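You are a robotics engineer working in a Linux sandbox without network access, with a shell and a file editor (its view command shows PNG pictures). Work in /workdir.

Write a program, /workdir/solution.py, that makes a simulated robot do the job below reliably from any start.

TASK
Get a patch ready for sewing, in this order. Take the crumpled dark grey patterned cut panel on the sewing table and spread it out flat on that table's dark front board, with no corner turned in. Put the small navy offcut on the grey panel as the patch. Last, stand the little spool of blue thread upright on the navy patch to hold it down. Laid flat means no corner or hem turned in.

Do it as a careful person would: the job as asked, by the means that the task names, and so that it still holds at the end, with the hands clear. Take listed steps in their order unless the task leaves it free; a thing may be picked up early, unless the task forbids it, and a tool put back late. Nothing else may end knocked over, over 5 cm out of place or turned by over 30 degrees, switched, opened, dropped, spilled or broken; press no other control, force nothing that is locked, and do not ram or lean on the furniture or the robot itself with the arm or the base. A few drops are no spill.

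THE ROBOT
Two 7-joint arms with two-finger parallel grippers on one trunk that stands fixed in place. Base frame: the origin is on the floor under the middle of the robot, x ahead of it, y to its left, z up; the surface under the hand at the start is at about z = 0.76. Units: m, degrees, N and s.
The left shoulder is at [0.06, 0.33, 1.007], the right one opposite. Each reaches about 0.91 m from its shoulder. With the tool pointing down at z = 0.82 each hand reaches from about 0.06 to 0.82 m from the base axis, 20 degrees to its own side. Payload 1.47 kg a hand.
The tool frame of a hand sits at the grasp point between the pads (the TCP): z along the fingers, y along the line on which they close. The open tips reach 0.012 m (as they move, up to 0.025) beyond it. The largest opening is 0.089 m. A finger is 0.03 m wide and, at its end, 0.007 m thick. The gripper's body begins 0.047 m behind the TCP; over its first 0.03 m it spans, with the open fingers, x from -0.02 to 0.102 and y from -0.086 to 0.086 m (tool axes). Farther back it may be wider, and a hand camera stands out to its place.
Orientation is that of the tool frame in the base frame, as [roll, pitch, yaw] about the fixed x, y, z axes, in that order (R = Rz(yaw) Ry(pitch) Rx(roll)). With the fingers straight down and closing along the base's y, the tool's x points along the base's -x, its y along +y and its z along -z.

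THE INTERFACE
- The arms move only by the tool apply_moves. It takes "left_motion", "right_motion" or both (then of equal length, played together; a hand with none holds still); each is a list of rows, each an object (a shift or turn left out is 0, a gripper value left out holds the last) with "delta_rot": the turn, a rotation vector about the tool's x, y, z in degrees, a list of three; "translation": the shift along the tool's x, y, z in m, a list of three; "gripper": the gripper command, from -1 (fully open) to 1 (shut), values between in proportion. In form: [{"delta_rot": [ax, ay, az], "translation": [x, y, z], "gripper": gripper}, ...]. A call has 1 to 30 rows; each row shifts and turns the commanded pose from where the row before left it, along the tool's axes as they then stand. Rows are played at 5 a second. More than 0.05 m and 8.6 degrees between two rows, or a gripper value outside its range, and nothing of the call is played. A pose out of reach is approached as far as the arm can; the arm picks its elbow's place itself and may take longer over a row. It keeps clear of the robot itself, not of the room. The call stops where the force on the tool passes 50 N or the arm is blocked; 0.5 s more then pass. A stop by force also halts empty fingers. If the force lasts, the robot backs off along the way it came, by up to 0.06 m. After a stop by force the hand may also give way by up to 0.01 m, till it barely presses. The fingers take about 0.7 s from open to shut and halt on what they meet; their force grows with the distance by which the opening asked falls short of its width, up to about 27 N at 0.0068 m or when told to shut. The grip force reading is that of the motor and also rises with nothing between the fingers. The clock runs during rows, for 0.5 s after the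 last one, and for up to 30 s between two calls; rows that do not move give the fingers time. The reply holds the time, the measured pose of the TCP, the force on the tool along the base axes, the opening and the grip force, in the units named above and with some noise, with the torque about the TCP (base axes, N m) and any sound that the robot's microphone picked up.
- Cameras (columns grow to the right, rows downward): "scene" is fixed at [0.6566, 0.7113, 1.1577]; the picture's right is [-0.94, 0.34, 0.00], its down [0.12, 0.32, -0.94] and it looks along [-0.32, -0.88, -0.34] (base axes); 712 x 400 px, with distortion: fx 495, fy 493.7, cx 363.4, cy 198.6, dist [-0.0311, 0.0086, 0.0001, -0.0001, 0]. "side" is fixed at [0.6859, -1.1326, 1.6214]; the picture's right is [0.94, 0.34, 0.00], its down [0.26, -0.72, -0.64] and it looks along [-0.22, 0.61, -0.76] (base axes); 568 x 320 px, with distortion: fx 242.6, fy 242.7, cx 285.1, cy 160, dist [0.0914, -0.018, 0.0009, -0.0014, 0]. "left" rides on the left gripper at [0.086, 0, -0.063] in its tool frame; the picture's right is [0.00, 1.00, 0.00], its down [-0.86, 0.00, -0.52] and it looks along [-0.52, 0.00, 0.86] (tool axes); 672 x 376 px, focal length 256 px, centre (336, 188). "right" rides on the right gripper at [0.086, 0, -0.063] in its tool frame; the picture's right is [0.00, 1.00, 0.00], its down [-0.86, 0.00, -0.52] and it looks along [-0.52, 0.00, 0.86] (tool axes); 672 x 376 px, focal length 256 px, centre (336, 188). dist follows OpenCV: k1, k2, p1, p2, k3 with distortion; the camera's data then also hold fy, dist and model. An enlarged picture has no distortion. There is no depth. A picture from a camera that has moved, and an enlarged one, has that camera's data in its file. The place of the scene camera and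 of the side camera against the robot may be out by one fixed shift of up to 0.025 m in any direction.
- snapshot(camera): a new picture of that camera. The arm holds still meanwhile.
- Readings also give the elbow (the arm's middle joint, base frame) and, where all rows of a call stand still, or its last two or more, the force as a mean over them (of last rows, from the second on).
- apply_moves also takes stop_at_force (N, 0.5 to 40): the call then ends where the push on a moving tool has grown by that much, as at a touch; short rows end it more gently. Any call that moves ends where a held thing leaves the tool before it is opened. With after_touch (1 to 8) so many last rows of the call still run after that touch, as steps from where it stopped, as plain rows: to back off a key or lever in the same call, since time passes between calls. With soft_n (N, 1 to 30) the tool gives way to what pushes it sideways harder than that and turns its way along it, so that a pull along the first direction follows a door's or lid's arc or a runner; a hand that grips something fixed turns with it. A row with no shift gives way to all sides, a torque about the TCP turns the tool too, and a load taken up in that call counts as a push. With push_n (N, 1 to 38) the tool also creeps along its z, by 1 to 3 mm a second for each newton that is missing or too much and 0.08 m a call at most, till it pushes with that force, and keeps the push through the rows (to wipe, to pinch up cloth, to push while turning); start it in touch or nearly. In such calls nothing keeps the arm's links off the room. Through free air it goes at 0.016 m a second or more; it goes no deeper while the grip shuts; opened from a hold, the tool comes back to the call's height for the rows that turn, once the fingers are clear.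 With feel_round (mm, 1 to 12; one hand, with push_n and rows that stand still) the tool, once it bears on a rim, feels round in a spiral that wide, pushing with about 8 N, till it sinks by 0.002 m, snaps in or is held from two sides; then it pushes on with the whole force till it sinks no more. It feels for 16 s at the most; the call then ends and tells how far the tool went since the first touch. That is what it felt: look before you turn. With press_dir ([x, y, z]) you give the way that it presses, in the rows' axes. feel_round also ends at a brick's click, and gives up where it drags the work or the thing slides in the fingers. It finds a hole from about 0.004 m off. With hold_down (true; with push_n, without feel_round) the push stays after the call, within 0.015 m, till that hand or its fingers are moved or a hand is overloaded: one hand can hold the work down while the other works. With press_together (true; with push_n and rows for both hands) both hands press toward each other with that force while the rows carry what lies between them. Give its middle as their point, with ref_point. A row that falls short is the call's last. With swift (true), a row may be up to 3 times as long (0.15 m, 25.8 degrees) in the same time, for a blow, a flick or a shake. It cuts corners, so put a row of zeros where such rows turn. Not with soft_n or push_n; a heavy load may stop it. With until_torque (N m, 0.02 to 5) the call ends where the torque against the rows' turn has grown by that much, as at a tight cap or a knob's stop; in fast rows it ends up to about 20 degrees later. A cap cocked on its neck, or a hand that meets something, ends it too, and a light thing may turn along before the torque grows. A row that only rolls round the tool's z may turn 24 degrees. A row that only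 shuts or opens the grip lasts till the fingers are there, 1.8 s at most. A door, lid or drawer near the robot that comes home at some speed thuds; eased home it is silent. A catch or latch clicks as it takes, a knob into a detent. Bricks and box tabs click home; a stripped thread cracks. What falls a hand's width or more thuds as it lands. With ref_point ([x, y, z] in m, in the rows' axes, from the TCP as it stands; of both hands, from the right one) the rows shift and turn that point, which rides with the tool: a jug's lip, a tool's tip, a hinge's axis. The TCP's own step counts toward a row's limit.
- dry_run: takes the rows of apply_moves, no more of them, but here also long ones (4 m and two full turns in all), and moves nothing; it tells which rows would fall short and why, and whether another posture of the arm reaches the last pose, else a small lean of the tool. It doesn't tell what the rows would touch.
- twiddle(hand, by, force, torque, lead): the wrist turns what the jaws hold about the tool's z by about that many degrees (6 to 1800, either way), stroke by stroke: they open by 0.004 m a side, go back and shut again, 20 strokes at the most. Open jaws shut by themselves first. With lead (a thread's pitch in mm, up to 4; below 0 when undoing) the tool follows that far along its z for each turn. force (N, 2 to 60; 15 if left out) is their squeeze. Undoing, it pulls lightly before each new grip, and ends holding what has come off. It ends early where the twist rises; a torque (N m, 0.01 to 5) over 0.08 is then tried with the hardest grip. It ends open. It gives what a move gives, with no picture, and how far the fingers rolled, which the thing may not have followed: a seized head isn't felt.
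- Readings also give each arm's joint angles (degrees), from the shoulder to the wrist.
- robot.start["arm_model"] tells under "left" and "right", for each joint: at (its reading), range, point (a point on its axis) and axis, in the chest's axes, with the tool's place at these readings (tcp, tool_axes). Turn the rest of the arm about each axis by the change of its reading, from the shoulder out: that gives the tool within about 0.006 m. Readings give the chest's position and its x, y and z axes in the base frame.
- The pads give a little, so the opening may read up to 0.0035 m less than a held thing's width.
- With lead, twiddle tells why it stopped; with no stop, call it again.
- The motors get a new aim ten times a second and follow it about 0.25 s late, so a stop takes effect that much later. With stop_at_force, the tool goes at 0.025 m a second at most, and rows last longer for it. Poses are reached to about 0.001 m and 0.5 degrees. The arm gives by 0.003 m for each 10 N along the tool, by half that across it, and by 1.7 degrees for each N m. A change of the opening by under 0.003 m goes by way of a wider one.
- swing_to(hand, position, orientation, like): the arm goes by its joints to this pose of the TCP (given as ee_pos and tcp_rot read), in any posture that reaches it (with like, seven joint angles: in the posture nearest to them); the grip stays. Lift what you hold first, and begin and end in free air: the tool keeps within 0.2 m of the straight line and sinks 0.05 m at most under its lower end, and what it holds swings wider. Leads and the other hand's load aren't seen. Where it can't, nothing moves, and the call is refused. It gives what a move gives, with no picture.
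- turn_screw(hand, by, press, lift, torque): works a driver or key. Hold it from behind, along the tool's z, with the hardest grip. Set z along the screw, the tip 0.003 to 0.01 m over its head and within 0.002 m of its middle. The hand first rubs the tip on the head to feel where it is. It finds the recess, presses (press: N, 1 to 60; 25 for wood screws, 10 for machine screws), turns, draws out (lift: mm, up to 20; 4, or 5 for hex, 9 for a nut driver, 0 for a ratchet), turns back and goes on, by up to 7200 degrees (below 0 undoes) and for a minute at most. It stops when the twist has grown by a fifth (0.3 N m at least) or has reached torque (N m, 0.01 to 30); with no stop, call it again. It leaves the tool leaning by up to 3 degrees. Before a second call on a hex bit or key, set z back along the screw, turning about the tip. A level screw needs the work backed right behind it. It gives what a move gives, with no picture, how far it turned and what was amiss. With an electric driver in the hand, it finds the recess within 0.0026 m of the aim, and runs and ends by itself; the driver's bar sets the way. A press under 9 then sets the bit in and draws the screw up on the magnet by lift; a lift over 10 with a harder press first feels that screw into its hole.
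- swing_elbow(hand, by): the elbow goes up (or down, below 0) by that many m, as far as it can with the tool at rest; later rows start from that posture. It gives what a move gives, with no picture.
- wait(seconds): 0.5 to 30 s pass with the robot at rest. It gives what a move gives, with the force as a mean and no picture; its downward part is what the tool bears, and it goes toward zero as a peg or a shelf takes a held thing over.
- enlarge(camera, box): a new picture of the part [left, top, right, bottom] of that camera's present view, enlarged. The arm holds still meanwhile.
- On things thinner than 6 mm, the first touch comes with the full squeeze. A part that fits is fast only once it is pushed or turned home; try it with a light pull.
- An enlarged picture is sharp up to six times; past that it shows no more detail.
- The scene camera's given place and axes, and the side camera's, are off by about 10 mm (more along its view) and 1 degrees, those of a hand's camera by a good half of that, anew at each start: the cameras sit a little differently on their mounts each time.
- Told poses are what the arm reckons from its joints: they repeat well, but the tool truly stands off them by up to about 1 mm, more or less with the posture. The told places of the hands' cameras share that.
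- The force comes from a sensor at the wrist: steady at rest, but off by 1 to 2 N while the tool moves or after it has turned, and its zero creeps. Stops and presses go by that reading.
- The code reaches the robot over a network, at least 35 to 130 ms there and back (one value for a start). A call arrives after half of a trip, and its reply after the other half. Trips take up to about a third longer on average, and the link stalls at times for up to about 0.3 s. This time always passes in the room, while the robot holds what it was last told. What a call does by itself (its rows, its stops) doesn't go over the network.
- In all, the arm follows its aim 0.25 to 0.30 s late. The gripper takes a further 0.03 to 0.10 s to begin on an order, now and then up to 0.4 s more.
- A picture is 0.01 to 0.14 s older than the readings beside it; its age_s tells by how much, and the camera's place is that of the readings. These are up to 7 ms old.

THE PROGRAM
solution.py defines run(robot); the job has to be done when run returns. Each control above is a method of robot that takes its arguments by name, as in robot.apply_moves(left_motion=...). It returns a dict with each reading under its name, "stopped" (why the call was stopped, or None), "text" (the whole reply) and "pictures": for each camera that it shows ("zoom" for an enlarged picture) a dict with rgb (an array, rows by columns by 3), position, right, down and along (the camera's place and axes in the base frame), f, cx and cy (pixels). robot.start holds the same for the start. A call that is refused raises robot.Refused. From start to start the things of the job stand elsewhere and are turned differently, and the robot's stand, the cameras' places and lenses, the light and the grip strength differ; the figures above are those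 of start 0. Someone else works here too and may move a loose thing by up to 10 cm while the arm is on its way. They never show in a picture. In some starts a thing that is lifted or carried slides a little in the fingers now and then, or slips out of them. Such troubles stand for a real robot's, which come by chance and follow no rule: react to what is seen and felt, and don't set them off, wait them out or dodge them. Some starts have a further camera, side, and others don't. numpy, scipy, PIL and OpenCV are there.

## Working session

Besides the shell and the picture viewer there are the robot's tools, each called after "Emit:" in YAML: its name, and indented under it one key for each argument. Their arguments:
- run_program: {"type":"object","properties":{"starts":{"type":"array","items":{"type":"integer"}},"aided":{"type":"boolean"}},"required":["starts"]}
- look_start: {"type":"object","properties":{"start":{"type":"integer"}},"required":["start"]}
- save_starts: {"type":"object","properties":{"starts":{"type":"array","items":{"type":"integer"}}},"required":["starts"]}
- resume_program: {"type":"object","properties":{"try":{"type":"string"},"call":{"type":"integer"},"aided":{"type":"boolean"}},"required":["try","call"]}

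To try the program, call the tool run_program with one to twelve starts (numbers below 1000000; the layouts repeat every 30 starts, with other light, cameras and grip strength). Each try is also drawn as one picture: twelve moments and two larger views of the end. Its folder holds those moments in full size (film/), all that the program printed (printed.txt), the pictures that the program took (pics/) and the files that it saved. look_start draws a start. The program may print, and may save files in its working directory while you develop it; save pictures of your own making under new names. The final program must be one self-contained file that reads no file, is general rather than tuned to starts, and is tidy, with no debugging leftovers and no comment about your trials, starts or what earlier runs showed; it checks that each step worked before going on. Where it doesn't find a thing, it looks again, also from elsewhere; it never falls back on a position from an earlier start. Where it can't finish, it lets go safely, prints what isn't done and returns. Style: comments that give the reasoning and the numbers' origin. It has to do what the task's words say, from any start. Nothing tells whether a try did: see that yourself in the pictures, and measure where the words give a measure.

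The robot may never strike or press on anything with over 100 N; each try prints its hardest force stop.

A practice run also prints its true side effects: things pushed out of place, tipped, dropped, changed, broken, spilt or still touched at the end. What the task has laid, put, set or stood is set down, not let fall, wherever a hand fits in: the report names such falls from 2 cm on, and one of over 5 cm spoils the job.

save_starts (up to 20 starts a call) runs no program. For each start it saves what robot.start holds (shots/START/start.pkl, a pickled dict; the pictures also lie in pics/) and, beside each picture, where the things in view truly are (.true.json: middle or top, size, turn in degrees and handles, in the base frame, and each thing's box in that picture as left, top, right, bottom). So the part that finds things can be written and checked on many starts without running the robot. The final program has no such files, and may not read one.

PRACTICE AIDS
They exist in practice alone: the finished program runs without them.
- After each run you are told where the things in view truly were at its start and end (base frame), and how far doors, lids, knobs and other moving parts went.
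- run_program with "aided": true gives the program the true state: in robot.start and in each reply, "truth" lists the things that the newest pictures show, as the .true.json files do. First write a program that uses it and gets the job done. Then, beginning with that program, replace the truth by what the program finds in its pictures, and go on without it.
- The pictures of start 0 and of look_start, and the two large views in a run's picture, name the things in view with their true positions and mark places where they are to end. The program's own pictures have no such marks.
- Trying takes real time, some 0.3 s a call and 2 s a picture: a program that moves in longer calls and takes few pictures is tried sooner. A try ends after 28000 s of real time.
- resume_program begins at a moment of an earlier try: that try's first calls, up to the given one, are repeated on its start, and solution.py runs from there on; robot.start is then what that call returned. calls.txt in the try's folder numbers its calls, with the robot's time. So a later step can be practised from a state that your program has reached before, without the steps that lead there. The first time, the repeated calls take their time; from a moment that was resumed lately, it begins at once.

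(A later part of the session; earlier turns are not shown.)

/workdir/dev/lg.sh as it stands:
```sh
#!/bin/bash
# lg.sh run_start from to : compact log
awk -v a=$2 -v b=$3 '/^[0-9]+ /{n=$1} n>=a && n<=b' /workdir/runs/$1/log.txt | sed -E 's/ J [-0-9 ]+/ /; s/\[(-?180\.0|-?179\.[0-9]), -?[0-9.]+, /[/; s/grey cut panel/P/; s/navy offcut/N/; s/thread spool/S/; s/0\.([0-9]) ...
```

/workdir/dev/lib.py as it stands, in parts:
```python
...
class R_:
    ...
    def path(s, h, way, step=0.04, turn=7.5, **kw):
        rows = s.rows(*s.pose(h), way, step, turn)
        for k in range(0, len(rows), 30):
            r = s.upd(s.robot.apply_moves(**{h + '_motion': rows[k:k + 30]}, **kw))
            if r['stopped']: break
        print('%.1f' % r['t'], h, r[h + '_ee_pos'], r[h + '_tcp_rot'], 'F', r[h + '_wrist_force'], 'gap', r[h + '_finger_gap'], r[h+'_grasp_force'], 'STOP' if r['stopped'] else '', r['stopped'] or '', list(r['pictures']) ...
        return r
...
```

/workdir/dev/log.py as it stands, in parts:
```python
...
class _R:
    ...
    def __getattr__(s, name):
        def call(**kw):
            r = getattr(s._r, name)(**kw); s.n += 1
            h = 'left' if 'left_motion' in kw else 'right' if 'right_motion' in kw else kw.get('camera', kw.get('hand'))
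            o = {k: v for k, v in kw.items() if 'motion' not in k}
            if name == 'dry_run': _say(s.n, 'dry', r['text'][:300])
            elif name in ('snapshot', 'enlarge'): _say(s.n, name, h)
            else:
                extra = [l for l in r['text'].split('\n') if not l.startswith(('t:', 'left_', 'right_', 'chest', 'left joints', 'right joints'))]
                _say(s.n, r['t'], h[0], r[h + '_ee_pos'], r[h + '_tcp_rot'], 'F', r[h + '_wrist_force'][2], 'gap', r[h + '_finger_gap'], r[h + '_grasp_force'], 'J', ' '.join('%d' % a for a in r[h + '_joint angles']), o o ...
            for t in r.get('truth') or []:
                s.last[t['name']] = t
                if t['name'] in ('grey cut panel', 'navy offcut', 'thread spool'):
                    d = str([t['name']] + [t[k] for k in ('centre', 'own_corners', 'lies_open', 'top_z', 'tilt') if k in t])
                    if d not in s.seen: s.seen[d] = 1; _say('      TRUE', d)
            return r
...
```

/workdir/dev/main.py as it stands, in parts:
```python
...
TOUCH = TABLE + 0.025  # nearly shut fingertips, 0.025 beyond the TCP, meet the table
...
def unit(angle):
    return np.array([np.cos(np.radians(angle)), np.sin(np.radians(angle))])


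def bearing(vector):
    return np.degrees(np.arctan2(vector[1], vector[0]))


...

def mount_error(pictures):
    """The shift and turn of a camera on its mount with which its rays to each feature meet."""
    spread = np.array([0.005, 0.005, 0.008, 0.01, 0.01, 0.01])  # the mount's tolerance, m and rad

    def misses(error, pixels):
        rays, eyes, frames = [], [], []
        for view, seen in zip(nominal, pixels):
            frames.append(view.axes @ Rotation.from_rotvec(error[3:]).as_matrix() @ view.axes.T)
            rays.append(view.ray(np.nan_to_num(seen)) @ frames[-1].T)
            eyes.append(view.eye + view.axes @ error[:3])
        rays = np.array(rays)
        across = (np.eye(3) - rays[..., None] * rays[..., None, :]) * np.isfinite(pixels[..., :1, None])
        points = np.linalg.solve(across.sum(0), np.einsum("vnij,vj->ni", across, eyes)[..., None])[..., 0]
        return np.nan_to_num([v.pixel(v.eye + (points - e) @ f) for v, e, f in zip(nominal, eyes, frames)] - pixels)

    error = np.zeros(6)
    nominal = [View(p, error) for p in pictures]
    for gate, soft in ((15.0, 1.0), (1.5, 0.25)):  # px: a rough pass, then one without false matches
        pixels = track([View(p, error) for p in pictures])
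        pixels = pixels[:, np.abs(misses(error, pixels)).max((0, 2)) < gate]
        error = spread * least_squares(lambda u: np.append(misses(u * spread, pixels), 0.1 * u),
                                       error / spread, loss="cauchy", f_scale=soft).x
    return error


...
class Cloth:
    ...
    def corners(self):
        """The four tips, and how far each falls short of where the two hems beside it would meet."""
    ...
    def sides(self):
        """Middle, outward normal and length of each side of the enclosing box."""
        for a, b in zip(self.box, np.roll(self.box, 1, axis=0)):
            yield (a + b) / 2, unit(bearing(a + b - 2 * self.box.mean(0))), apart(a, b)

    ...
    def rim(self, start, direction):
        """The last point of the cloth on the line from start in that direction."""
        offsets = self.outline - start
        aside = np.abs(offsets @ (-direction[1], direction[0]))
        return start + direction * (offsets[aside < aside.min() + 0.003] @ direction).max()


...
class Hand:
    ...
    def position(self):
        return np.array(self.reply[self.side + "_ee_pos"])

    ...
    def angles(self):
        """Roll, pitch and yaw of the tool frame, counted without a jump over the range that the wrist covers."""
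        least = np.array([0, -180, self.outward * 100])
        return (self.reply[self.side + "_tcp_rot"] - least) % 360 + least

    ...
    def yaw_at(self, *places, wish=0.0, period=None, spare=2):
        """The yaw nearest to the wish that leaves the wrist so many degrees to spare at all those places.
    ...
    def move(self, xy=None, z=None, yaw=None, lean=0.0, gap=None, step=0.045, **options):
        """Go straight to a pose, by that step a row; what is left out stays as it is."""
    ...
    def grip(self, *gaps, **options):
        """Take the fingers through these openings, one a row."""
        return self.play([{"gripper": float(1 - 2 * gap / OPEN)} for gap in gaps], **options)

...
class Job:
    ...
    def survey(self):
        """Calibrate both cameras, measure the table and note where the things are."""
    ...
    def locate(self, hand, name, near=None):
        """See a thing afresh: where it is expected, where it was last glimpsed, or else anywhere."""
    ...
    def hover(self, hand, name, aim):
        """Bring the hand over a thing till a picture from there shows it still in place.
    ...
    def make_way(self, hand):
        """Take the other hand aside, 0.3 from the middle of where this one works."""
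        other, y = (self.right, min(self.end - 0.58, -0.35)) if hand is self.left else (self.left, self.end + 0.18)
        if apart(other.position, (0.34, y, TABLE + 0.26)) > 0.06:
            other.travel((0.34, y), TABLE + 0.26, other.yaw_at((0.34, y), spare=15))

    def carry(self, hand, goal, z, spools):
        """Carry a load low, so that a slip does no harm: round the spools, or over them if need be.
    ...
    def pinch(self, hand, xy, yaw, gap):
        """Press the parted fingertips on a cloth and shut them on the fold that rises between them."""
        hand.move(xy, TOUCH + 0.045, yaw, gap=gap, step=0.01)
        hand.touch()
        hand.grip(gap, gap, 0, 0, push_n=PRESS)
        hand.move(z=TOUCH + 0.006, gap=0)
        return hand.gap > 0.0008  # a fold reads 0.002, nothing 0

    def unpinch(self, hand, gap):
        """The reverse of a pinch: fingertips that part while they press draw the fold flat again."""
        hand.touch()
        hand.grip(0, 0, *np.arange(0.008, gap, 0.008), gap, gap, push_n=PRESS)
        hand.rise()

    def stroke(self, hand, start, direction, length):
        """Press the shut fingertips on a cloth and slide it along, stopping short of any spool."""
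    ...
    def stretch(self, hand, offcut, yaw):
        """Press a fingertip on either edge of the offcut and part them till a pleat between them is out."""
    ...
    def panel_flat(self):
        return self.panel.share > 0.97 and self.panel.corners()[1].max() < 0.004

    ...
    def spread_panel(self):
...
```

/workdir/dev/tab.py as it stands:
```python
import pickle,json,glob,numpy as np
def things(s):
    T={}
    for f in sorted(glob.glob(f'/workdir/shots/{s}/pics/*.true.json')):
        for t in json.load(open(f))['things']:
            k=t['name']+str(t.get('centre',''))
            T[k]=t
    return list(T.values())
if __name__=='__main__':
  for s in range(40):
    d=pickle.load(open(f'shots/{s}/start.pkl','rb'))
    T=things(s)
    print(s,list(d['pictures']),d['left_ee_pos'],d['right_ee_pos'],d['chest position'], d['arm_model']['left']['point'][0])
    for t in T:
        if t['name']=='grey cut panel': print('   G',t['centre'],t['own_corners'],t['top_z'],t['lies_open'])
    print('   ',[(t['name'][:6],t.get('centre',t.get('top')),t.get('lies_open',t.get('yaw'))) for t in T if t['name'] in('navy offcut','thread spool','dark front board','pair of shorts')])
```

```bash
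cd /workdir && dev/lg.sh 013_start12 52 82 | grep -v "'S'"; echo; echo 25; dev/lg.sh 013_start25 20 60 | grep SEE
```

```text
52 88.8 r [.3953,.1229,.8104] [-177.1] F -.2 gap .0025 3.0 
      TRUE ['N',[.394,.123,.783],[[.356,.124,.77],[.362,.112,.771],[.43,.118,.771],[.424,.135,.772]],.25,.8]
53 89.8 r [.3954,.1228,.7972] [-177.1] F .0 gap .0025 2.7 
      TRUE ['N',[.394,.122,.771],[[.355,.124,.762],[.362,.111,.761],[.431,.116,.761],[.424,.135,.762]],.34,.786]
54 91.4 r [.3958,.123,.7872] [-177.1] F 1.3 gap .0025 2.6 {'stop_at_force': 2.5} stopped in row 5 (right hand): touch
      TRUE ['P',[.394,.121,.761],[[.305,.19,.76],[.317,.044,.762],[.482,.054,.763],[.469,.197,.761]],1.0,.767]
      TRUE ['N',[.393,.122,.765],[[.355,.122,.761],[.363,.105,.767],[.432,.111,.761],[.413,.143,.763]],.46,.776]
55 94.7 r [.396,.1234,.7859] [-177.2] F 3.5 gap .04 .1 {'push_n': 4.0} 
      TRUE ['P',[.395,.104,.761],[[.304,.172,.76],[.318,.026,.762],[.483,.038,.763],[.469,.18,.761]],1.0,.767]
      TRUE ['N',[.394,.105,.765],[[.355,.104,.761],[.364,.088,.767],[.432,.094,.762],[.413,.127,.762]],.48,.776]
56 96.3 r [.3956,.1221,.8579] [-177.2] F -.1 gap .0397 .0 
      TRUE ['P',[.395,.103,.761],[[.304,.171,.76],[.318,.025,.762],[.483,.037,.763],[.468,.18,.761]],1.0,.767]
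      TRUE ['N',[.394,.104,.768],[[.355,.103,.762],[.363,.088,.762],[.432,.092,.761],[.413,.128,.761]],.51,.783]
57 97.8 r [.4253,.1218,.9501] [-179.9] F .0 gap .0887 .1 
58 snapshot right
   SEE offcut [.4   .103] share .501 gaps [.7 2.  1.4 2.3]; panel [.396 .102] share 1.019 gaps [1.  .4 1.6 .8]
59 99.6 r [.4003,.1036,.8599] [-176.6] F -.2 gap .0887 .1 
60 snapshot right
   SEE offcut [.404 .104] share .530 gaps [.9 1.7 1.2 .6]
61 101.7 r [.4038,.1044,.8294] [-177.1] F -.1 gap .0316 .1 
62 103.2 r [.4042,.105,.7968] [-177.1] F -.2 gap .0316 .1 
63 104.6 r [.4041,.1048,.7865] [-177.1] F .8 gap .0316 .1 {'stop_at_force': 2.5} stopped in row 4 (right hand): touch
      TRUE ['P',[.395,.104,.761],[[.304,.171,.76],[.319,.025,.762],[.484,.038,.763],[.468,.181,.761]],1.0,.766]
      TRUE ['N',[.394,.105,.768],[[.355,.103,.762],[.363,.088,.762],[.432,.093,.761],[.413,.128,.761]],.51,.783]
64 11.9 r [.4044,.1052,.7863] [-177.0] F 3.2 gap .0031 3.6 {'push_n': 4.0} 
      TRUE ['P',[.396,.105,.764],[[.312,.165,.76],[.326,.032,.762],[.481,.049,.771],[.463,.174,.761]],.83,.788]
      TRUE ['N',[.394,.105,.774],[[.358,.112,.765],[.367,.09,.766],[.427,.099,.763],[.414,.114,.761]],.24,.79]
65 111.9 r [.4041,.105,.7885] [-177.0] F -.2 gap .0031 3.8 
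      TRUE ['P',[.396,.104,.764],[[.306,.158,.76],[.325,.031,.762],[.483,.048,.769],[.464,.176,.761]],.85,.787]
      TRUE ['N',[.394,.105,.776],[[.359,.112,.766],[.365,.091,.768],[.427,.099,.765],[.414,.114,.762]],.23,.792]
66 113.2 r [.4041,.1046,.8114] [-177.0] F .0 gap .0031 3.8 
      TRUE ['P',[.396,.103,.772],[[.305,.148,.76],[.329,.033,.762],[.485,.058,.763],[.465,.166,.76]],.74,.802]
      TRUE ['N',[.394,.105,.799],[[.359,.114,.79],[.363,.095,.791],[.427,.098,.788],[.415,.112,.78]],.22,.816]
67 114.2 r [.396,.1024,.8128] [-177.0] F -.2 gap .0031 3.3 
      TRUE ['P',[.388,.1,.773],[[.297,.147,.76],[.328,.026,.762],[.478,.061,.762],[.458,.161,.76]],.73,.804]
      TRUE ['N',[.386,.103,.801],[[.351,.112,.792],[.355,.092,.792],[.419,.096,.79],[.406,.11,.782]],.27,.817]
68 115.4 r [.3959,.1026,.7965] [-177.0] F .0 gap .0031 4.0 
      TRUE ['P',[.389,.101,.766],[[.297,.155,.76],[.325,.023,.762],[.48,.057,.762],[.458,.17,.761]],.83,.792]
      TRUE ['N',[.386,.103,.785],[[.35,.111,.776],[.355,.092,.777],[.419,.096,.773],[.407,.11,.766]],.26,.801]
69 116.9 r [.3964,.1032,.7865] [-177.1] F 1.1 gap .0031 3.4 {'stop_at_force': 2.5} stopped in row 4 (right hand): touch
      TRUE ['P',[.389,.102,.763],[[.297,.158,.761],[.326,.022,.762],[.477,.05,.765],[.458,.174,.761]],.86,.782]
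      TRUE ['N',[.386,.104,.775],[[.348,.111,.77],[.358,.093,.769],[.42,.097,.763],[.407,.113,.761]],.23,.79]
70 12.2 r [.3962,.1026,.7854] [-177.1] F 4.0 gap .04 .1 {'push_n': 4.0} 
      TRUE ['P',[.387,.107,.761],[[.291,.166,.76],[.316,.022,.762],[.48,.05,.763],[.454,.19,.761]],1.0,.767]
      TRUE ['N',[.386,.111,.77],[[.348,.11,.761],[.355,.098,.763],[.422,.097,.765],[.406,.13,.761]],.47,.784]
71 121.8 r [.3959,.1023,.8585] [-177.1] F -.1 gap .04 .1 
      TRUE ['P',[.387,.108,.761],[[.291,.166,.76],[.317,.022,.762],[.48,.05,.763],[.453,.192,.761]],1.0,.767]
      TRUE ['N',[.386,.112,.77],[[.347,.111,.761],[.354,.099,.763],[.421,.097,.765],[.405,.13,.762]],.46,.783]
72 123.2 r [.4264,.1023,.9493] [179.9] F -.2 gap .0887 .0 
73 snapshot right
   SEE offcut [.389 .112] share .490 gaps [1.6 2.  4.  1.1]; panel [.388 .107] share 1.022 gaps [1.1 .5 1.6 1.5]; red_spool [ .3567 -.1659] None fit .89; spool [ .2955 -.0169] None fit .88
74 125.2 r [.3891,.1118,.8605] [18.0] F -.2 gap .0887 .1 
75 snapshot right
   SEE offcut [.395 .111] share .526 gaps [1.4 7.6 1.2 .5]
76 127.2 r [.3954,.1107,.8292] [18.0] F -.1 gap .0325 .1 
77 128.7 r [.395,.1111,.7971] [-179.9] F .0 gap .0325 .1 
78 13.3 r [.3955,.1115,.7863] [-179.9] F .7 gap .0325 .2 {'stop_at_force': 2.5} stopped in row 5 (right hand): touch
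      TRUE ['P',[.387,.108,.761],[[.291,.166,.76],[.318,.023,.762],[.48,.051,.763],[.453,.192,.761]],1.0,.766]
      TRUE ['N',[.386,.112,.77],[[.347,.111,.761],[.354,.1,.763],[.421,.098,.765],[.405,.131,.761]],.46,.783]
79 136.5 r [.3954,.1119,.7863] [-179.9] F 3.3 gap .0047 2.4 {'push_n': 4.0} 
      TRUE ['P',[.39,.109,.764],[[.3,.166,.765],[.338,.026,.762],[.476,.056,.764],[.45,.181,.761]],.82,.778]
      TRUE ['N',[.386,.112,.774],[[.348,.113,.768],[.356,.101,.77],[.419,.103,.764],[.405,.117,.761]],.26,.788]
80 138.1 r [.395,.1115,.788] [-179.9] F .1 gap .0025 28.0 
      TRUE ['P',[.39,.11,.763],[[.297,.167,.76],[.337,.027,.762],[.475,.054,.763],[.456,.183,.761]],.86,.778]
      TRUE ['N',[.386,.113,.776],[[.349,.115,.765],[.354,.105,.772],[.418,.104,.766],[.405,.118,.762]],.23,.791]
81 139.5 r [.3949,.111,.8119] [-179.9] F -.2 gap .0025 27.5 
      TRUE ['P',[.391,.109,.771],[[.301,.164,.76],[.336,.033,.762],[.477,.063,.761],[.459,.172,.761]],.77,.799]
      TRUE ['N',[.386,.112,.8],[[.349,.114,.789],[.354,.105,.796],[.418,.103,.79],[.405,.115,.782]],.2,.815]
82 14.6 r [.3877,.107,.8123] [-179.9] F .0 gap .0025 28.1 
      TRUE ['P',[.384,.105,.771],[[.296,.162,.76],[.33,.029,.762],[.473,.067,.761],[.453,.165,.761]],.75,.8]
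      TRUE ['N',[.378,.108,.8],[[.342,.11,.789],[.347,.1,.796],[.41,.099,.79],[.398,.11,.782]],.21,.815]

25
   SEE panel [.58  .135] share .521 gaps [2.6 7.4 4.9 .3]
   SEE panel [.337 .132] share .799 gaps [1.5 .7 2.1 2.6]
   SEE panel [.348 .076] share 1.031 gaps [1.7 .5 2.  1.3]
   SEE offcut [ .379 -.293] share .959 gaps [2.1 1.1 1.1 1.1]; red_spool [ .4086 -.3613] None fit .83
   SEE offcut [.348 .074] share 1.034 gaps [1.  1.8 1.  2.4]; panel [.346 .073] share 1.023 gaps [1.4 1.5 1.9 1.5]
   SEE red_spool [ .4064 -.3596] None fit .90; spool [ .4563 -.4085] None fit .86
```

```bash
cd /workdir && dev/lg.sh 013_start29 66 76 | grep -v -E "'[PN]'"; echo;  dev/lg.sh 013_start12 42 52 | grep -v "'S'"; grep -h "push_n" runs/013_*/log.txt | grep " r " | sed -E 's/ J [-0-9 ]+/ /' | cut -c1-150
```

```text
66 104.3 r [.2762,-.2709,.792] [-179.9] F .1 gap .0521 .0 {'stop_at_force': 5} 
67 snapshot right
68 106.0 r [.2762,-.2709,.7921] [-179.9] F .2 gap .0272 27.4 
69 107.2 r [.2756,-.271,.8048] [-179.9] F -.2 gap .0272 27.6 
      TRUE ['S',[.275,-.271,.794],0]
70 11.8 r [.391,.1215,.804] [-179.9] F .3 gap .0272 28.2 
      TRUE ['S',[.381,.121,.782],0]
71 111.8 r [.3914,.1217,.8038] [-179.9] F .8 gap .0272 27.8 {'stop_at_force': 2.5} stopped in row 2 (right hand): touch
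      TRUE ['S',[.382,.121,.782],0]
72 112.8 r [.3911,.1216,.8037] [-179.8] F .9 gap .0272 27.9 {'stop_at_force': 2.5} stopped in row 2 (right hand): touch
73 113.8 r [.391,.1213,.8032] [-179.9] F .4 gap .0272 27.9 {'stop_at_force': 2.5} stopped in row 2 (right hand): touch
74 115.4 r [.391,.1214,.8031] [-179.8] F .1 gap .0524 .1 
      TRUE ['S',[.381,.121,.781],0]
75 116.8 r [.3909,.1209,.8604] [-179.9] F .2 gap .0524 .0 
76 118.2 r [.4207,.1215,.9502] [18.0] F -.1 gap .0887 .0 

42 snapshot left
   SEE panel [.395 .123] share 1.004 gaps [1.4 .9 1.3 .9]; red_spool [ .3555 -.1628] None fit .80; spool [ .2946 -.0153] None fit .86
43 69.7 l [.3384,.4414,1.0198] [-138.1] F .3 gap .0887 .0 
44 71.6 r [.4302,-.2429,.86] [-178.0] F -.4 gap .0887 .0 
45 snapshot right
   SEE offcut [ .432 -.243] share .980 gaps [2.3 1.2 .5 .5]; red_spool [ .3561 -.16  ] None fit .91
46 73.8 r [.4323,-.2431,.8297] [-177.1] F -.1 gap .0316 .1 
47 75.2 r [.4319,-.2434,.7971] [-177.1] F .0 gap .0316 .1 
48 76.8 r [.4326,-.2434,.7861] [-177.1] F .6 gap .0316 .1 {'stop_at_force': 2.5} stopped in row 5 (right hand): touch
      TRUE ['N',[.431,-.242,.761],[[.392,-.214,.76],[.4,-.273,.761],[.469,-.271,.76],[.46,-.213,.768]],1.0,.768]
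49 83.0 r [.433,-.2436,.7858] [-177.0] F 4.0 gap .0025 2.5 {'push_n': 4.0} 
      TRUE ['N',[.431,-.243,.764],[[.393,-.23,.76],[.401,-.261,.762],[.468,-.257,.76],[.462,-.226,.762]],.58,.775]
50 84.1 r [.4324,-.2437,.789] [-177.0] F -.2 gap .0025 2.6 
      TRUE ['N',[.431,-.244,.765],[[.392,-.231,.76],[.399,-.261,.76],[.468,-.257,.76],[.461,-.226,.761]],.56,.778]
51 85.3 r [.432,-.2441,.8129] [-177.0] F -.3 gap .0025 3.1 
      TRUE ['N',[.43,-.244,.786],[[.392,-.243,.773],[.399,-.255,.774],[.467,-.249,.773],[.46,-.232,.775]],.26,.802]
52 88.8 r [.3953,.1229,.8104] [-177.1] F -.2 gap .0025 3.0 
      TRUE ['N',[.394,.123,.783],[[.356,.124,.77],[.362,.112,.771],[.43,.118,.771],[.424,.135,.772]],.25,.8]
49 85.2 r [0.381, -0.2918, 0.7863] [179.9, 0.1, 179.4] F 3.4 gap 0.0023 3.4 {'push_n': 4.0} 
56 97.6 r [0.337, 0.0739, 0.7861] [179.7, 0.3, 179.4] F 3.4 gap 0.0398 0.0 {'push_n': 4.0} 
49 86.2 r [0.4298, -0.2926, 0.7858] [-179.9, 0.1, 179.1] F 4.0 gap 0.0025 2.8 {'push_n': 4.0} 
55 97.4 r [0.3914, 0.0683, 0.7859] [179.8, 0.0, 179.2] F 3.6 gap 0.0391 0.1 {'push_n': 4.0} 
49 83.0 r [0.433, -0.2436, 0.7858] [-179.8, 0.0, -177.0] F 4.0 gap 0.0025 2.5 {'push_n': 4.0} 
55 94.7 r [0.396, 0.1234, 0.7859] [-179.8, -0.1, -177.2] F 3.5 gap 0.04 0.1 {'push_n': 4.0} 
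64 110.9 r [0.4044, 0.1052, 0.7863] [179.8, 0.3, -177.0] F 3.2 gap 0.0031 3.6 {'push_n': 4.0} 
70 120.2 r [0.3962, 0.1026, 0.7854] [-179.9, 0.4, -177.1] F 4.0 gap 0.04 0.1 {'push_n': 4.0} 
79 136.5 r [0.3954, 0.1119, 0.7863] [179.8, 0.4, -179.9] F 3.3 gap 0.0047 2.4 {'push_n': 4.0} 
85 145.9 r [0.3877, 0.1078, 0.7855] [179.8, 0.2, -179.9] F 3.9 gap 0.0403 0.0 {'push_n': 4.0} 
94 162.4 r [0.3898, 0.1052, 0.7859] [179.9, 0.4, 173.0] F 3.7 gap 0.0031 4.8 {'push_n': 4.0} 
100 171.8 r [0.3825, 0.1006, 0.7855] [-179.9, 0.3, 173.1] F 3.8 gap 0.04 0.1 {'push_n': 4.0} 
109 188.6 r [0.3825, 0.1075, 0.7862] [179.8, 0.0, 167.7] F 4.1 gap 0.0031 4.1 {'push_n': 4.0} 
115 197.2 r [0.3764, 0.1085, 0.7854] [179.8, 0.0, 167.6] F 4.0 gap 0.0403 0.4 {'push_n': 4.0} 
49 75.6 r [0.4314, -0.2424, 0.7858] [179.7, 0.4, -177.9] F 4.3 gap 0.002 22.9 {'push_n': 4.0} 
55 87.3 r [0.3963, 0.1248, 0.7857] [179.9, 0.4, -178.0] F 4.0 gap 0.0396 0.1 {'push_n': 4.0} 
49 77.0 r [0.3805, -0.2931, 0.7861] [-179.9, 0.0, 179.7] F 5.2 gap 0.0019 28.4 {'push_n': 4.0} 
55 93.0 r [0.3497, 0.0772, 0.7859] [179.6, 0.4, 179.6] F 5.1 gap 0.0396 0.0 {'push_n': 4.0} 
53 81.2 r [0.4306, -0.2423, 0.7862] [-179.6, 0.2, -178.0] F 3.0 gap 0.0021 27.8 {'push_n': 4.0} 
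59 93.5 r [0.3887, 0.1215, 0.786] [180.0, 0.0, -177.9] F 4.2 gap 0.0395 0.1 {'push_n': 4.0} 
49 82.1 r [0.3794, -0.1431, 0.7861] [179.9, 0.3, -177.8] F 3.0 gap 0.002 27.4 {'push_n': 4.0} 
56 94.4 r [0.3408, 0.2182, 0.786] [179.9, 0.2, -177.7] F 3.0 gap 0.0393 0.0 {'push_n': 4.0} 
49 82.2 r [0.4333, -0.2934, 0.7863] [180.0, 0.0, 178.8] F 3.6 gap 0.0021 27.8 {'push_n': 4.0} 
55 97.8 r [0.3894, 0.07, 0.7866] [179.9, -0.2, 179.0] F 3.4 gap 0.0399 0.1 {'push_n': 4.0} 
```

```bash
cd /workdir && for d in runs/010_*; do echo $d; grep -v mid $d/res.txt | sed -E 's/np.int64//g; s/panel \[.*\] / P/' | cut -c1-140; done | head -90
```

```text
runs/010_start13
C2 panel True hang [(10, 42), (-6, 7), (5, 7), (14, 39)] -> 0.97 0.774 [8. 2.]  P1.0
runs/010_start16
runs/010_start18
W panel True hang [(8, 19), (-7, 16), (-7, 19), (11, 17)] -> 1.0 0.765 [-1. -2.]  P1.0
W board True hang [(12, 20), (-11, 19), (-13, 24), (12, 18)] -> 0.85 0.781 [ 2. 10.]  P0.51
C1 panel True hang [(15, 56), (-40, 47), (-24, 20), (11, 41)] -> 1.0 0.763 [ 0. -6.]  P0.52
C1 board True hang [(9, 41), (-10, 8), (-2, 8), (11, 39)] -> 1.0 0.768 [1. 2.]  P0.52
C2 panel True hang [(11, 35), (-9, 3), (-3, 7), (11, 35)] -> 1.0 0.767 [0. 3.]  P0.52
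C2 board True hang [(11, 44), (-3, 9), (-3, 11), (11, 40)] -> 1.0 0.765 [ 1. -4.]  P0.52
I panel True hang [(-3, 13), (-9, 13), (-5, 13), (-2, 12)] -> 0.57 0.774 [ 1. -3.]  P0.53
I board True hang [(0, 46), (-13, 28), (-13, 46), (-16, 24)] -> 0.59 0.772 [-3. -3.]  P0.53
G panel True hang [(-9, 34), (-14, 24), (-6, 33), (0, 35)] -> 0.69 0.769 [-1. -6.]  P0.53
G board True hang [(-7, 36), (-9, 30), (-6, 42), (-3, 37)] -> 0.67 0.767 [-2.  8.]  P0.52
W panel True hang [(-1, 33), (-8, 25), (-4, 24), (-2, 30)] -> 0.61 0.772 [ 2. -8.]  P0.53
W board True hang [(1, 30), (-6, 25), (-15, 28), (-2, 30)] -> 0.59 0.775 [ 2. -8.]  P0.52
C1 panel True hang [(5, 32), (-6, 17), (-13, 21), (3, 31)] -> 0.69 0.772 [ 1. -7.]  P0.52
C1 board True hang [(0, 31), (-2, 15), (-8, 19), (12, 36)] -> 0.68 0.774 [ 3. -5.]  P0.53
C2 panel True hang [(3, 32), (-7, 17), (-9, 18), (15, 38)] -> 0.75 0.774 [-1.  4.]  P0.53
C2 board True hang [(17, 48), (3, 18), (-3, 16), (16, 44)] -> 0.67 0.774 [-1.  6.]  P0.53
I panel True hang [(4, 48), (1, 29), (-17, 30), (18, 27)] -> 0.53 0.778 [-1.  4.]  P0.53
I board True hang [(13, 46), (1, 36), (-12, 43), (12, 28)] -> 0.55 0.776 [ 3. -0.]  P0.53
G panel True hang [(12, 46), (2, 36), (-11, 33), (12, 24)] -> 0.58 0.774 [-1.  9.]  P0.53
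G board True hang [(8, 40), (1, 36), (-16, 31), (16, 32)] -> 0.65 0.772 [ 2. -1.]  P0.53
runs/010_start25
W panel True hang [(-86, 19), (-100, 15), (-103, 16), (-84, 17)] -> 1.0 0.764 [  14. -100.]  P0.99
W board True hang [(6, 16), (-9, 17), (-9, 17), (8, 16)] -> 1.0 0.764 [ 0. -2.]  P0.99
C1 panel True hang [(-51, 50), (-93, 21), (-65, 7), (-53, 40)] -> 0.61 0.785 [  3. -97.]  P0.99
C1 board False hang [(15, 44), (-35, 35), (-15, 0), (1, 40)] -> 0.97 0.768 [ -6. -15.]  P0.99
C2 panel True hang [(-63, 50), (-104, 18), (-79, 9), (-64, 40)] -> 0.92 0.777 [-12. -87.]  P0.99
C2 board True hang [(13, 51), (-29, 19), (-7, 12), (12, 42)] -> 1.0 0.774 [0. 2.]  P1.0
I panel True hang [(2, 21), (-43, 44), (-34, 19), (-6, 15)] -> 0.73 0.78 [  0. -17.]  P1.0
I board True hang [(15, 23), (-25, 42), (-8, 35), (12, 27)] -> 0.67 0.784 [ 3. -7.]  P1.0
G panel True hang [(-4, 19), (-51, 43), (-36, 37), (-15, 26)] -> 0.64 0.783 [  3. -14.]  P1.0
G board True hang [(9, 21), (-21, 30), (-8, 49), (10, 30)] -> 0.73 0.775 [-2.  3.]  P0.98
W panel True hang [(4, 26), (-18, 34), (-3, 25), (17, 33)] -> 0.85 0.772 [ 2. -5.]  P1.0
W board True hang [(-19, 35), (10, 16), (36, 35), (-10, 29)] -> 0.81 0.78 [ 1. -8.]  P0.71
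runs/010_start4
W panel True hang [(7, 18), (-8, 17), (-6, 17), (11, 18)] -> 1.0 0.765 [ 2. -1.]  P1.0
W board True hang [(17, 25), (-9, 16), (-10, 18), (12, 18)] -> 0.99 0.773 [  2. -12.]  P0.45
C1 panel True hang [(10, 49), (-4, 0), (-7, 2), (11, 48)] -> 1.0 0.765 [  3. -14.]  P0.48
C1 board True hang [(8, 43), (-6, 9), (-2, 9), (13, 41)] -> 1.0 0.766 [ 1. -2.]  P0.48
C2 panel True hang [(11, 42), (-4, 8), (0, 8), (12, 40)] -> 1.0 0.766 [-0.  1.]  P0.48
C2 board True hang [(9, 41), (3, 8), (5, 8), (13, 38)] -> 0.86 0.777 [-0.  2.]  P0.47
I panel True hang [(19, 34), (-22, 25), (-15, 25), (13, 19)] -> 0.75 0.785 [-0.  1.]  P0.4
I board True hang [(22, 32), (-15, 25), (-13, 28), (15, 23)] -> 0.65 0.789 [3. 0.]  P0.49
G panel True hang [(14, 28), (-8, 24), (-14, 25), (19, 25)] -> 0.9 0.777 [-0.  2.]  P0.63
G board True hang [(12, 23), (-14, 25), (-16, 23), (19, 25)] -> 0.89 0.781 [-2.  4.]  P0.48
W panel True hang [(19, 36), (-16, 21), (-15, 22), (16, 26)] -> 0.82 0.784 [-1.  1.]  P0.83
W board True hang [(13, 27), (-6, 23), (-7, 24), (16, 30)] -> 0.61 0.79 [-1. 10.]  P0.41
C1 panel True hang [(-2, 53), (-21, 2), (-23, 36), (1, 63)] -> 1.0 0.768 [ 11. -18.]  P0.41
C1 board True hang [(4, 41), (-30, 38), (20, 12), (15, 40)] -> 1.0 0.772 [-1. -2.]  P0.53
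C2 panel True hang [(13, 47), (-36, 37), (-19, 15), (15, 47)] -> 1.0 0.769 [1. 2.]  P0.53
C2 board True hang [(7, 42), (-36, 34), (-4, 9), (15, 46)] -> 1.0 0.773 [-1.  3.]  P0.53
I panel True hang [(21, 27), (-15, 19), (-23, 27), (27, 39)] -> 1.0 0.772 [1. 1.]  P0.54
I board True hang [(16, 20), (-16, 20), (-18, 23), (27, 44)] -> 0.93 0.774 [-0.  3.]  P0.55
G panel True hang [(11, 23), (-17, 28), (-18, 29), (23, 39)] -> 0.99 0.777 [-2.  4.]  P0.52
G board True hang [(20, 41), (-21, 23), (-17, 35), (20, 27)] -> 0.99 0.774 [-3.  4.]  P0.61grep: runs/010_start16/res.txt: No such file or directory
```

```bash
cd /workdir
cat > dev/e8.py <<'E'

def _res(*a):
    with open('res.txt', 'a') as f: print(*a, file=f)
def run(robot):
    job = Job(robot); job.survey(); job.spread_panel(); h = job.right; job.make_way(h)
    rng = np.random.default_rng(int(robot.start['pictures']['right']['rgb'].sum()))
    home = np.array([job.seam - .14, job.end - .36])
    def aim(offcut):
        _, out, _ = min(offcut.sides(), key=lambda s: s[2])
        return offcut.centre, h.yaw_at(offcut.centre, job.panel.centre, home, wish=bearing(out), period=180)
    def look(tag, near=None):
        if near is not None: job.offcut.centre = near
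        xy, yaw = job.hover(h, 'offcut', aim); o = job.offcut; t = robot.last['navy offcut']; p = robot.last['grey cut panel']
        side = unit(yaw + 90)
        _res(f"{tag:12s} #{robot.n} share {o.share:.2f} gap {o.corners()[1].max()*1000:.1f} box {np.round(sorted(s[2]*1000 for s in o.sides())[1:3])} true {t['lies_open']} top {t['top_z']}", ' '.join('%d,%d' % ((np.array(c[:2]) - xy) @ side * 1000, c[2]*1000-760) for c in t['own_corners']), 'P', p['lies_open'])
        return xy, yaw, o
    def hang():
        t = robot.last['navy offcut']; side = unit(h.angles[2] - 90)
        return ' '.join('%d,%d' % ((np.array(c[:2]) - h.position[:2]) @ side * 1000, (c[2] - h.position[2] + .025)*1000) for c in t['own_corners'])
    def wide(xy, yaw, gap, goal):
        ok = job.pinch(h, xy, yaw, gap); job.carry(h, goal, TOUCH + .027, [job.spool, job.red_spool]); _res('     hang', hang(), ok, h.gap, h.reply['right_grasp_force'])
        job.unpinch(h, min(gap + .008, .047))
    def edge(o, yaw, sign, goal):
        out = sign * unit(yaw + 90); xy = o.rim(o.centre, out) - .016 * out; g = goal + .0135 * out
        ok = job.pinch(h, xy, yaw, .018); job.carry(h, g - .055 * out, TOUCH + .047, [job.spool, job.red_spool]); _res('     hang', hang(), ok, h.gap, h.reply['right_grasp_force'])
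        h.move(g - .025 * out, TOUCH + .027, step=.008); h.move(g + .004 * out, TOUCH + .011, step=.008); h.move(g, TOUCH + .005, step=.004)
        job.unpinch(h, .024)
    flat = lambda o: o.share > .92 and o.corners()[1].max() < .005
    xy, yaw, o = look('start')
    V = ['W40', 'C', 'W44']; k0 = rng.integers(3)
    for cycle in range(9):
        v = V[(cycle + k0) % 3]; goal = job.panel.centre.copy()
        if v == 'C' or not flat(o): v = 'C' if flat(o) else 'Ccrumpled'; edge(o, yaw, 1, goal)
        else: wide(xy, yaw, int(v[1:]) / 1000, goal)
        xy, yaw, o = look('TO ' + v, goal)
        if not flat(o): job.stretch(h, o, yaw); xy, yaw, o = look(' p-stretch')
        if rng.random() < .45:
            job.pinch(h, xy, yaw, .02); d = unit(rng.uniform(0, 360))
            job.carry(h, home - .03 * d, TOUCH + .032, [job.spool, job.red_spool])
            h.move(home + .03 * d, gap=.012, step=.02); h.grip(.032); xy, yaw, o = look('BACK drop', home)
        else:
            edge(o, yaw, -1, home); xy, yaw, o = look('BACK edge', home)
        order = [['stretch', 'stroke+', 'stroke-', 'edge+', 'edge-'], ['edge+', 'edge-', 'stretch', 'stroke+', 'stroke-'], ['stroke+', 'stroke-', 'stretch', 'edge-', 'edge+']][rng.integers(3)]
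        for tag in order * 2:
            if flat(o): break
            sign = 1 if tag[-1] == '+' else -1; near = None
            if tag == 'stretch': job.stretch(h, o, yaw)
            elif tag[0] == 'e': edge(o, yaw, sign, home); near = home
            else:
                out = sign * unit(yaw + 90); job.stroke(h, o.rim(o.centre, out) - .003 * out, out, .05); near = o.centre + .04 * out
            xy, yaw, o = look(' ' + tag, near)
        job.locate(h, 'panel', job.panel.centre)
        if not job.panel_flat():
            n = robot.n; job.spread_panel(); _res('  panel respread', robot.n - n, robot.last['grey cut panel']['lies_open']); job.make_way(h)
        xy, yaw, o = look('  (again)')
E
cat dev/main.py dev/e8.py dev/log.py > solution.py; python3 - <<'E'
import sys; sys.path.insert(0,'/workdir/dev')
from tab import things
import numpy as np
for s in range(30):
    T=things(s); o=np.array([t['centre'] for t in T if t['name']=='grey cut panel'][0][:2])-[.582,.131]
    print(s,o.round(2),[(np.array(t['centre'][:2])-o).round(2).tolist() for t in T if t['name']=='thread spool'])
E
```

```text
0 [0. 0.] [[0.33, -0.1], [0.3, -0.46]]
1 [0.05 0.  ] [[0.23, -0.23], [0.27, -0.36]]
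2 [ 0.05 -0.05] [[0.47, -0.34], [0.3, -0.3]]
3 [0. 0.] [[0.37, -0.22], [0.3, -0.22]]
4 [0.   0.15] [[0.49, -0.46], [0.3, -0.53]]
5 [0.05 0.  ] [[0.3, -0.33], [0.47, -0.36]]
6 [ 0.1  -0.05] [[0.3, -0.06], [0.3, -0.4]]
7 [0.05 0.  ] [[0.23, -0.1], [0.3, -0.2]]
8 [0.05 0.  ] [[0.29, -0.12], [0.3, -0.17]]
9 [ 0.05 -0.05] [[0.31, -0.11], [0.3, -0.5]]
10 [0.05 0.  ] [[0.28, 0.03], [0.3, -0.25]]
11 [0. 0.] [[0.27, -0.18], [0.4, -0.36]]
12 [0.05 0.05] [[0.24, -0.06], [0.3, -0.21]]
13 [0.05 0.05] [[0.43, -0.42], [0.3, -0.39]]
14 [0.   0.05] [[0.27, 0.12], [0.3, -0.22]]
15 [ 0.05 -0.05] [[0.45, -0.22], [0.36, -0.36]]
16 [0. 0.] [[0.36, -0.6], [0.3, -0.51]]
17 [ 0.1  -0.05] [[0.47, -0.36], [0.4, -0.36]]
18 [0.05 0.  ] [[0.45, -0.37], [0.3, -0.4]]
19 [0.05 0.  ] [[0.44, 0.18], [0.3, -0.17]]
20 [0.05 0.05] [[0.26, -0.23], [0.3, -0.16]]
21 [0.05 0.1 ] [[0.28, -0.3], [0.23, -0.36]]
22 [0.05 0.05] [[0.32, -0.28], [0.3, -0.4]]
23 [0. 0.] [[0.41, -0.13], [0.25, -0.36]]
24 [ 0.05 -0.05] [[0.29, -0.12], [0.3, -0.46]]
25 [0. 0.] [[0.46, -0.41], [0.41, -0.36]]
26 [0.1 0. ] [[0.28, -0.33], [0.3, -0.27]]
27 [0.1 0. ] [[0.31, -0.35], [0.49, -0.36]]
28 [0.   0.05] [[0.3, -0.22], [0.3, -0.43]]
29 [0.05 0.05] [[0.22, -0.32], [0.3, -0.53]]
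```

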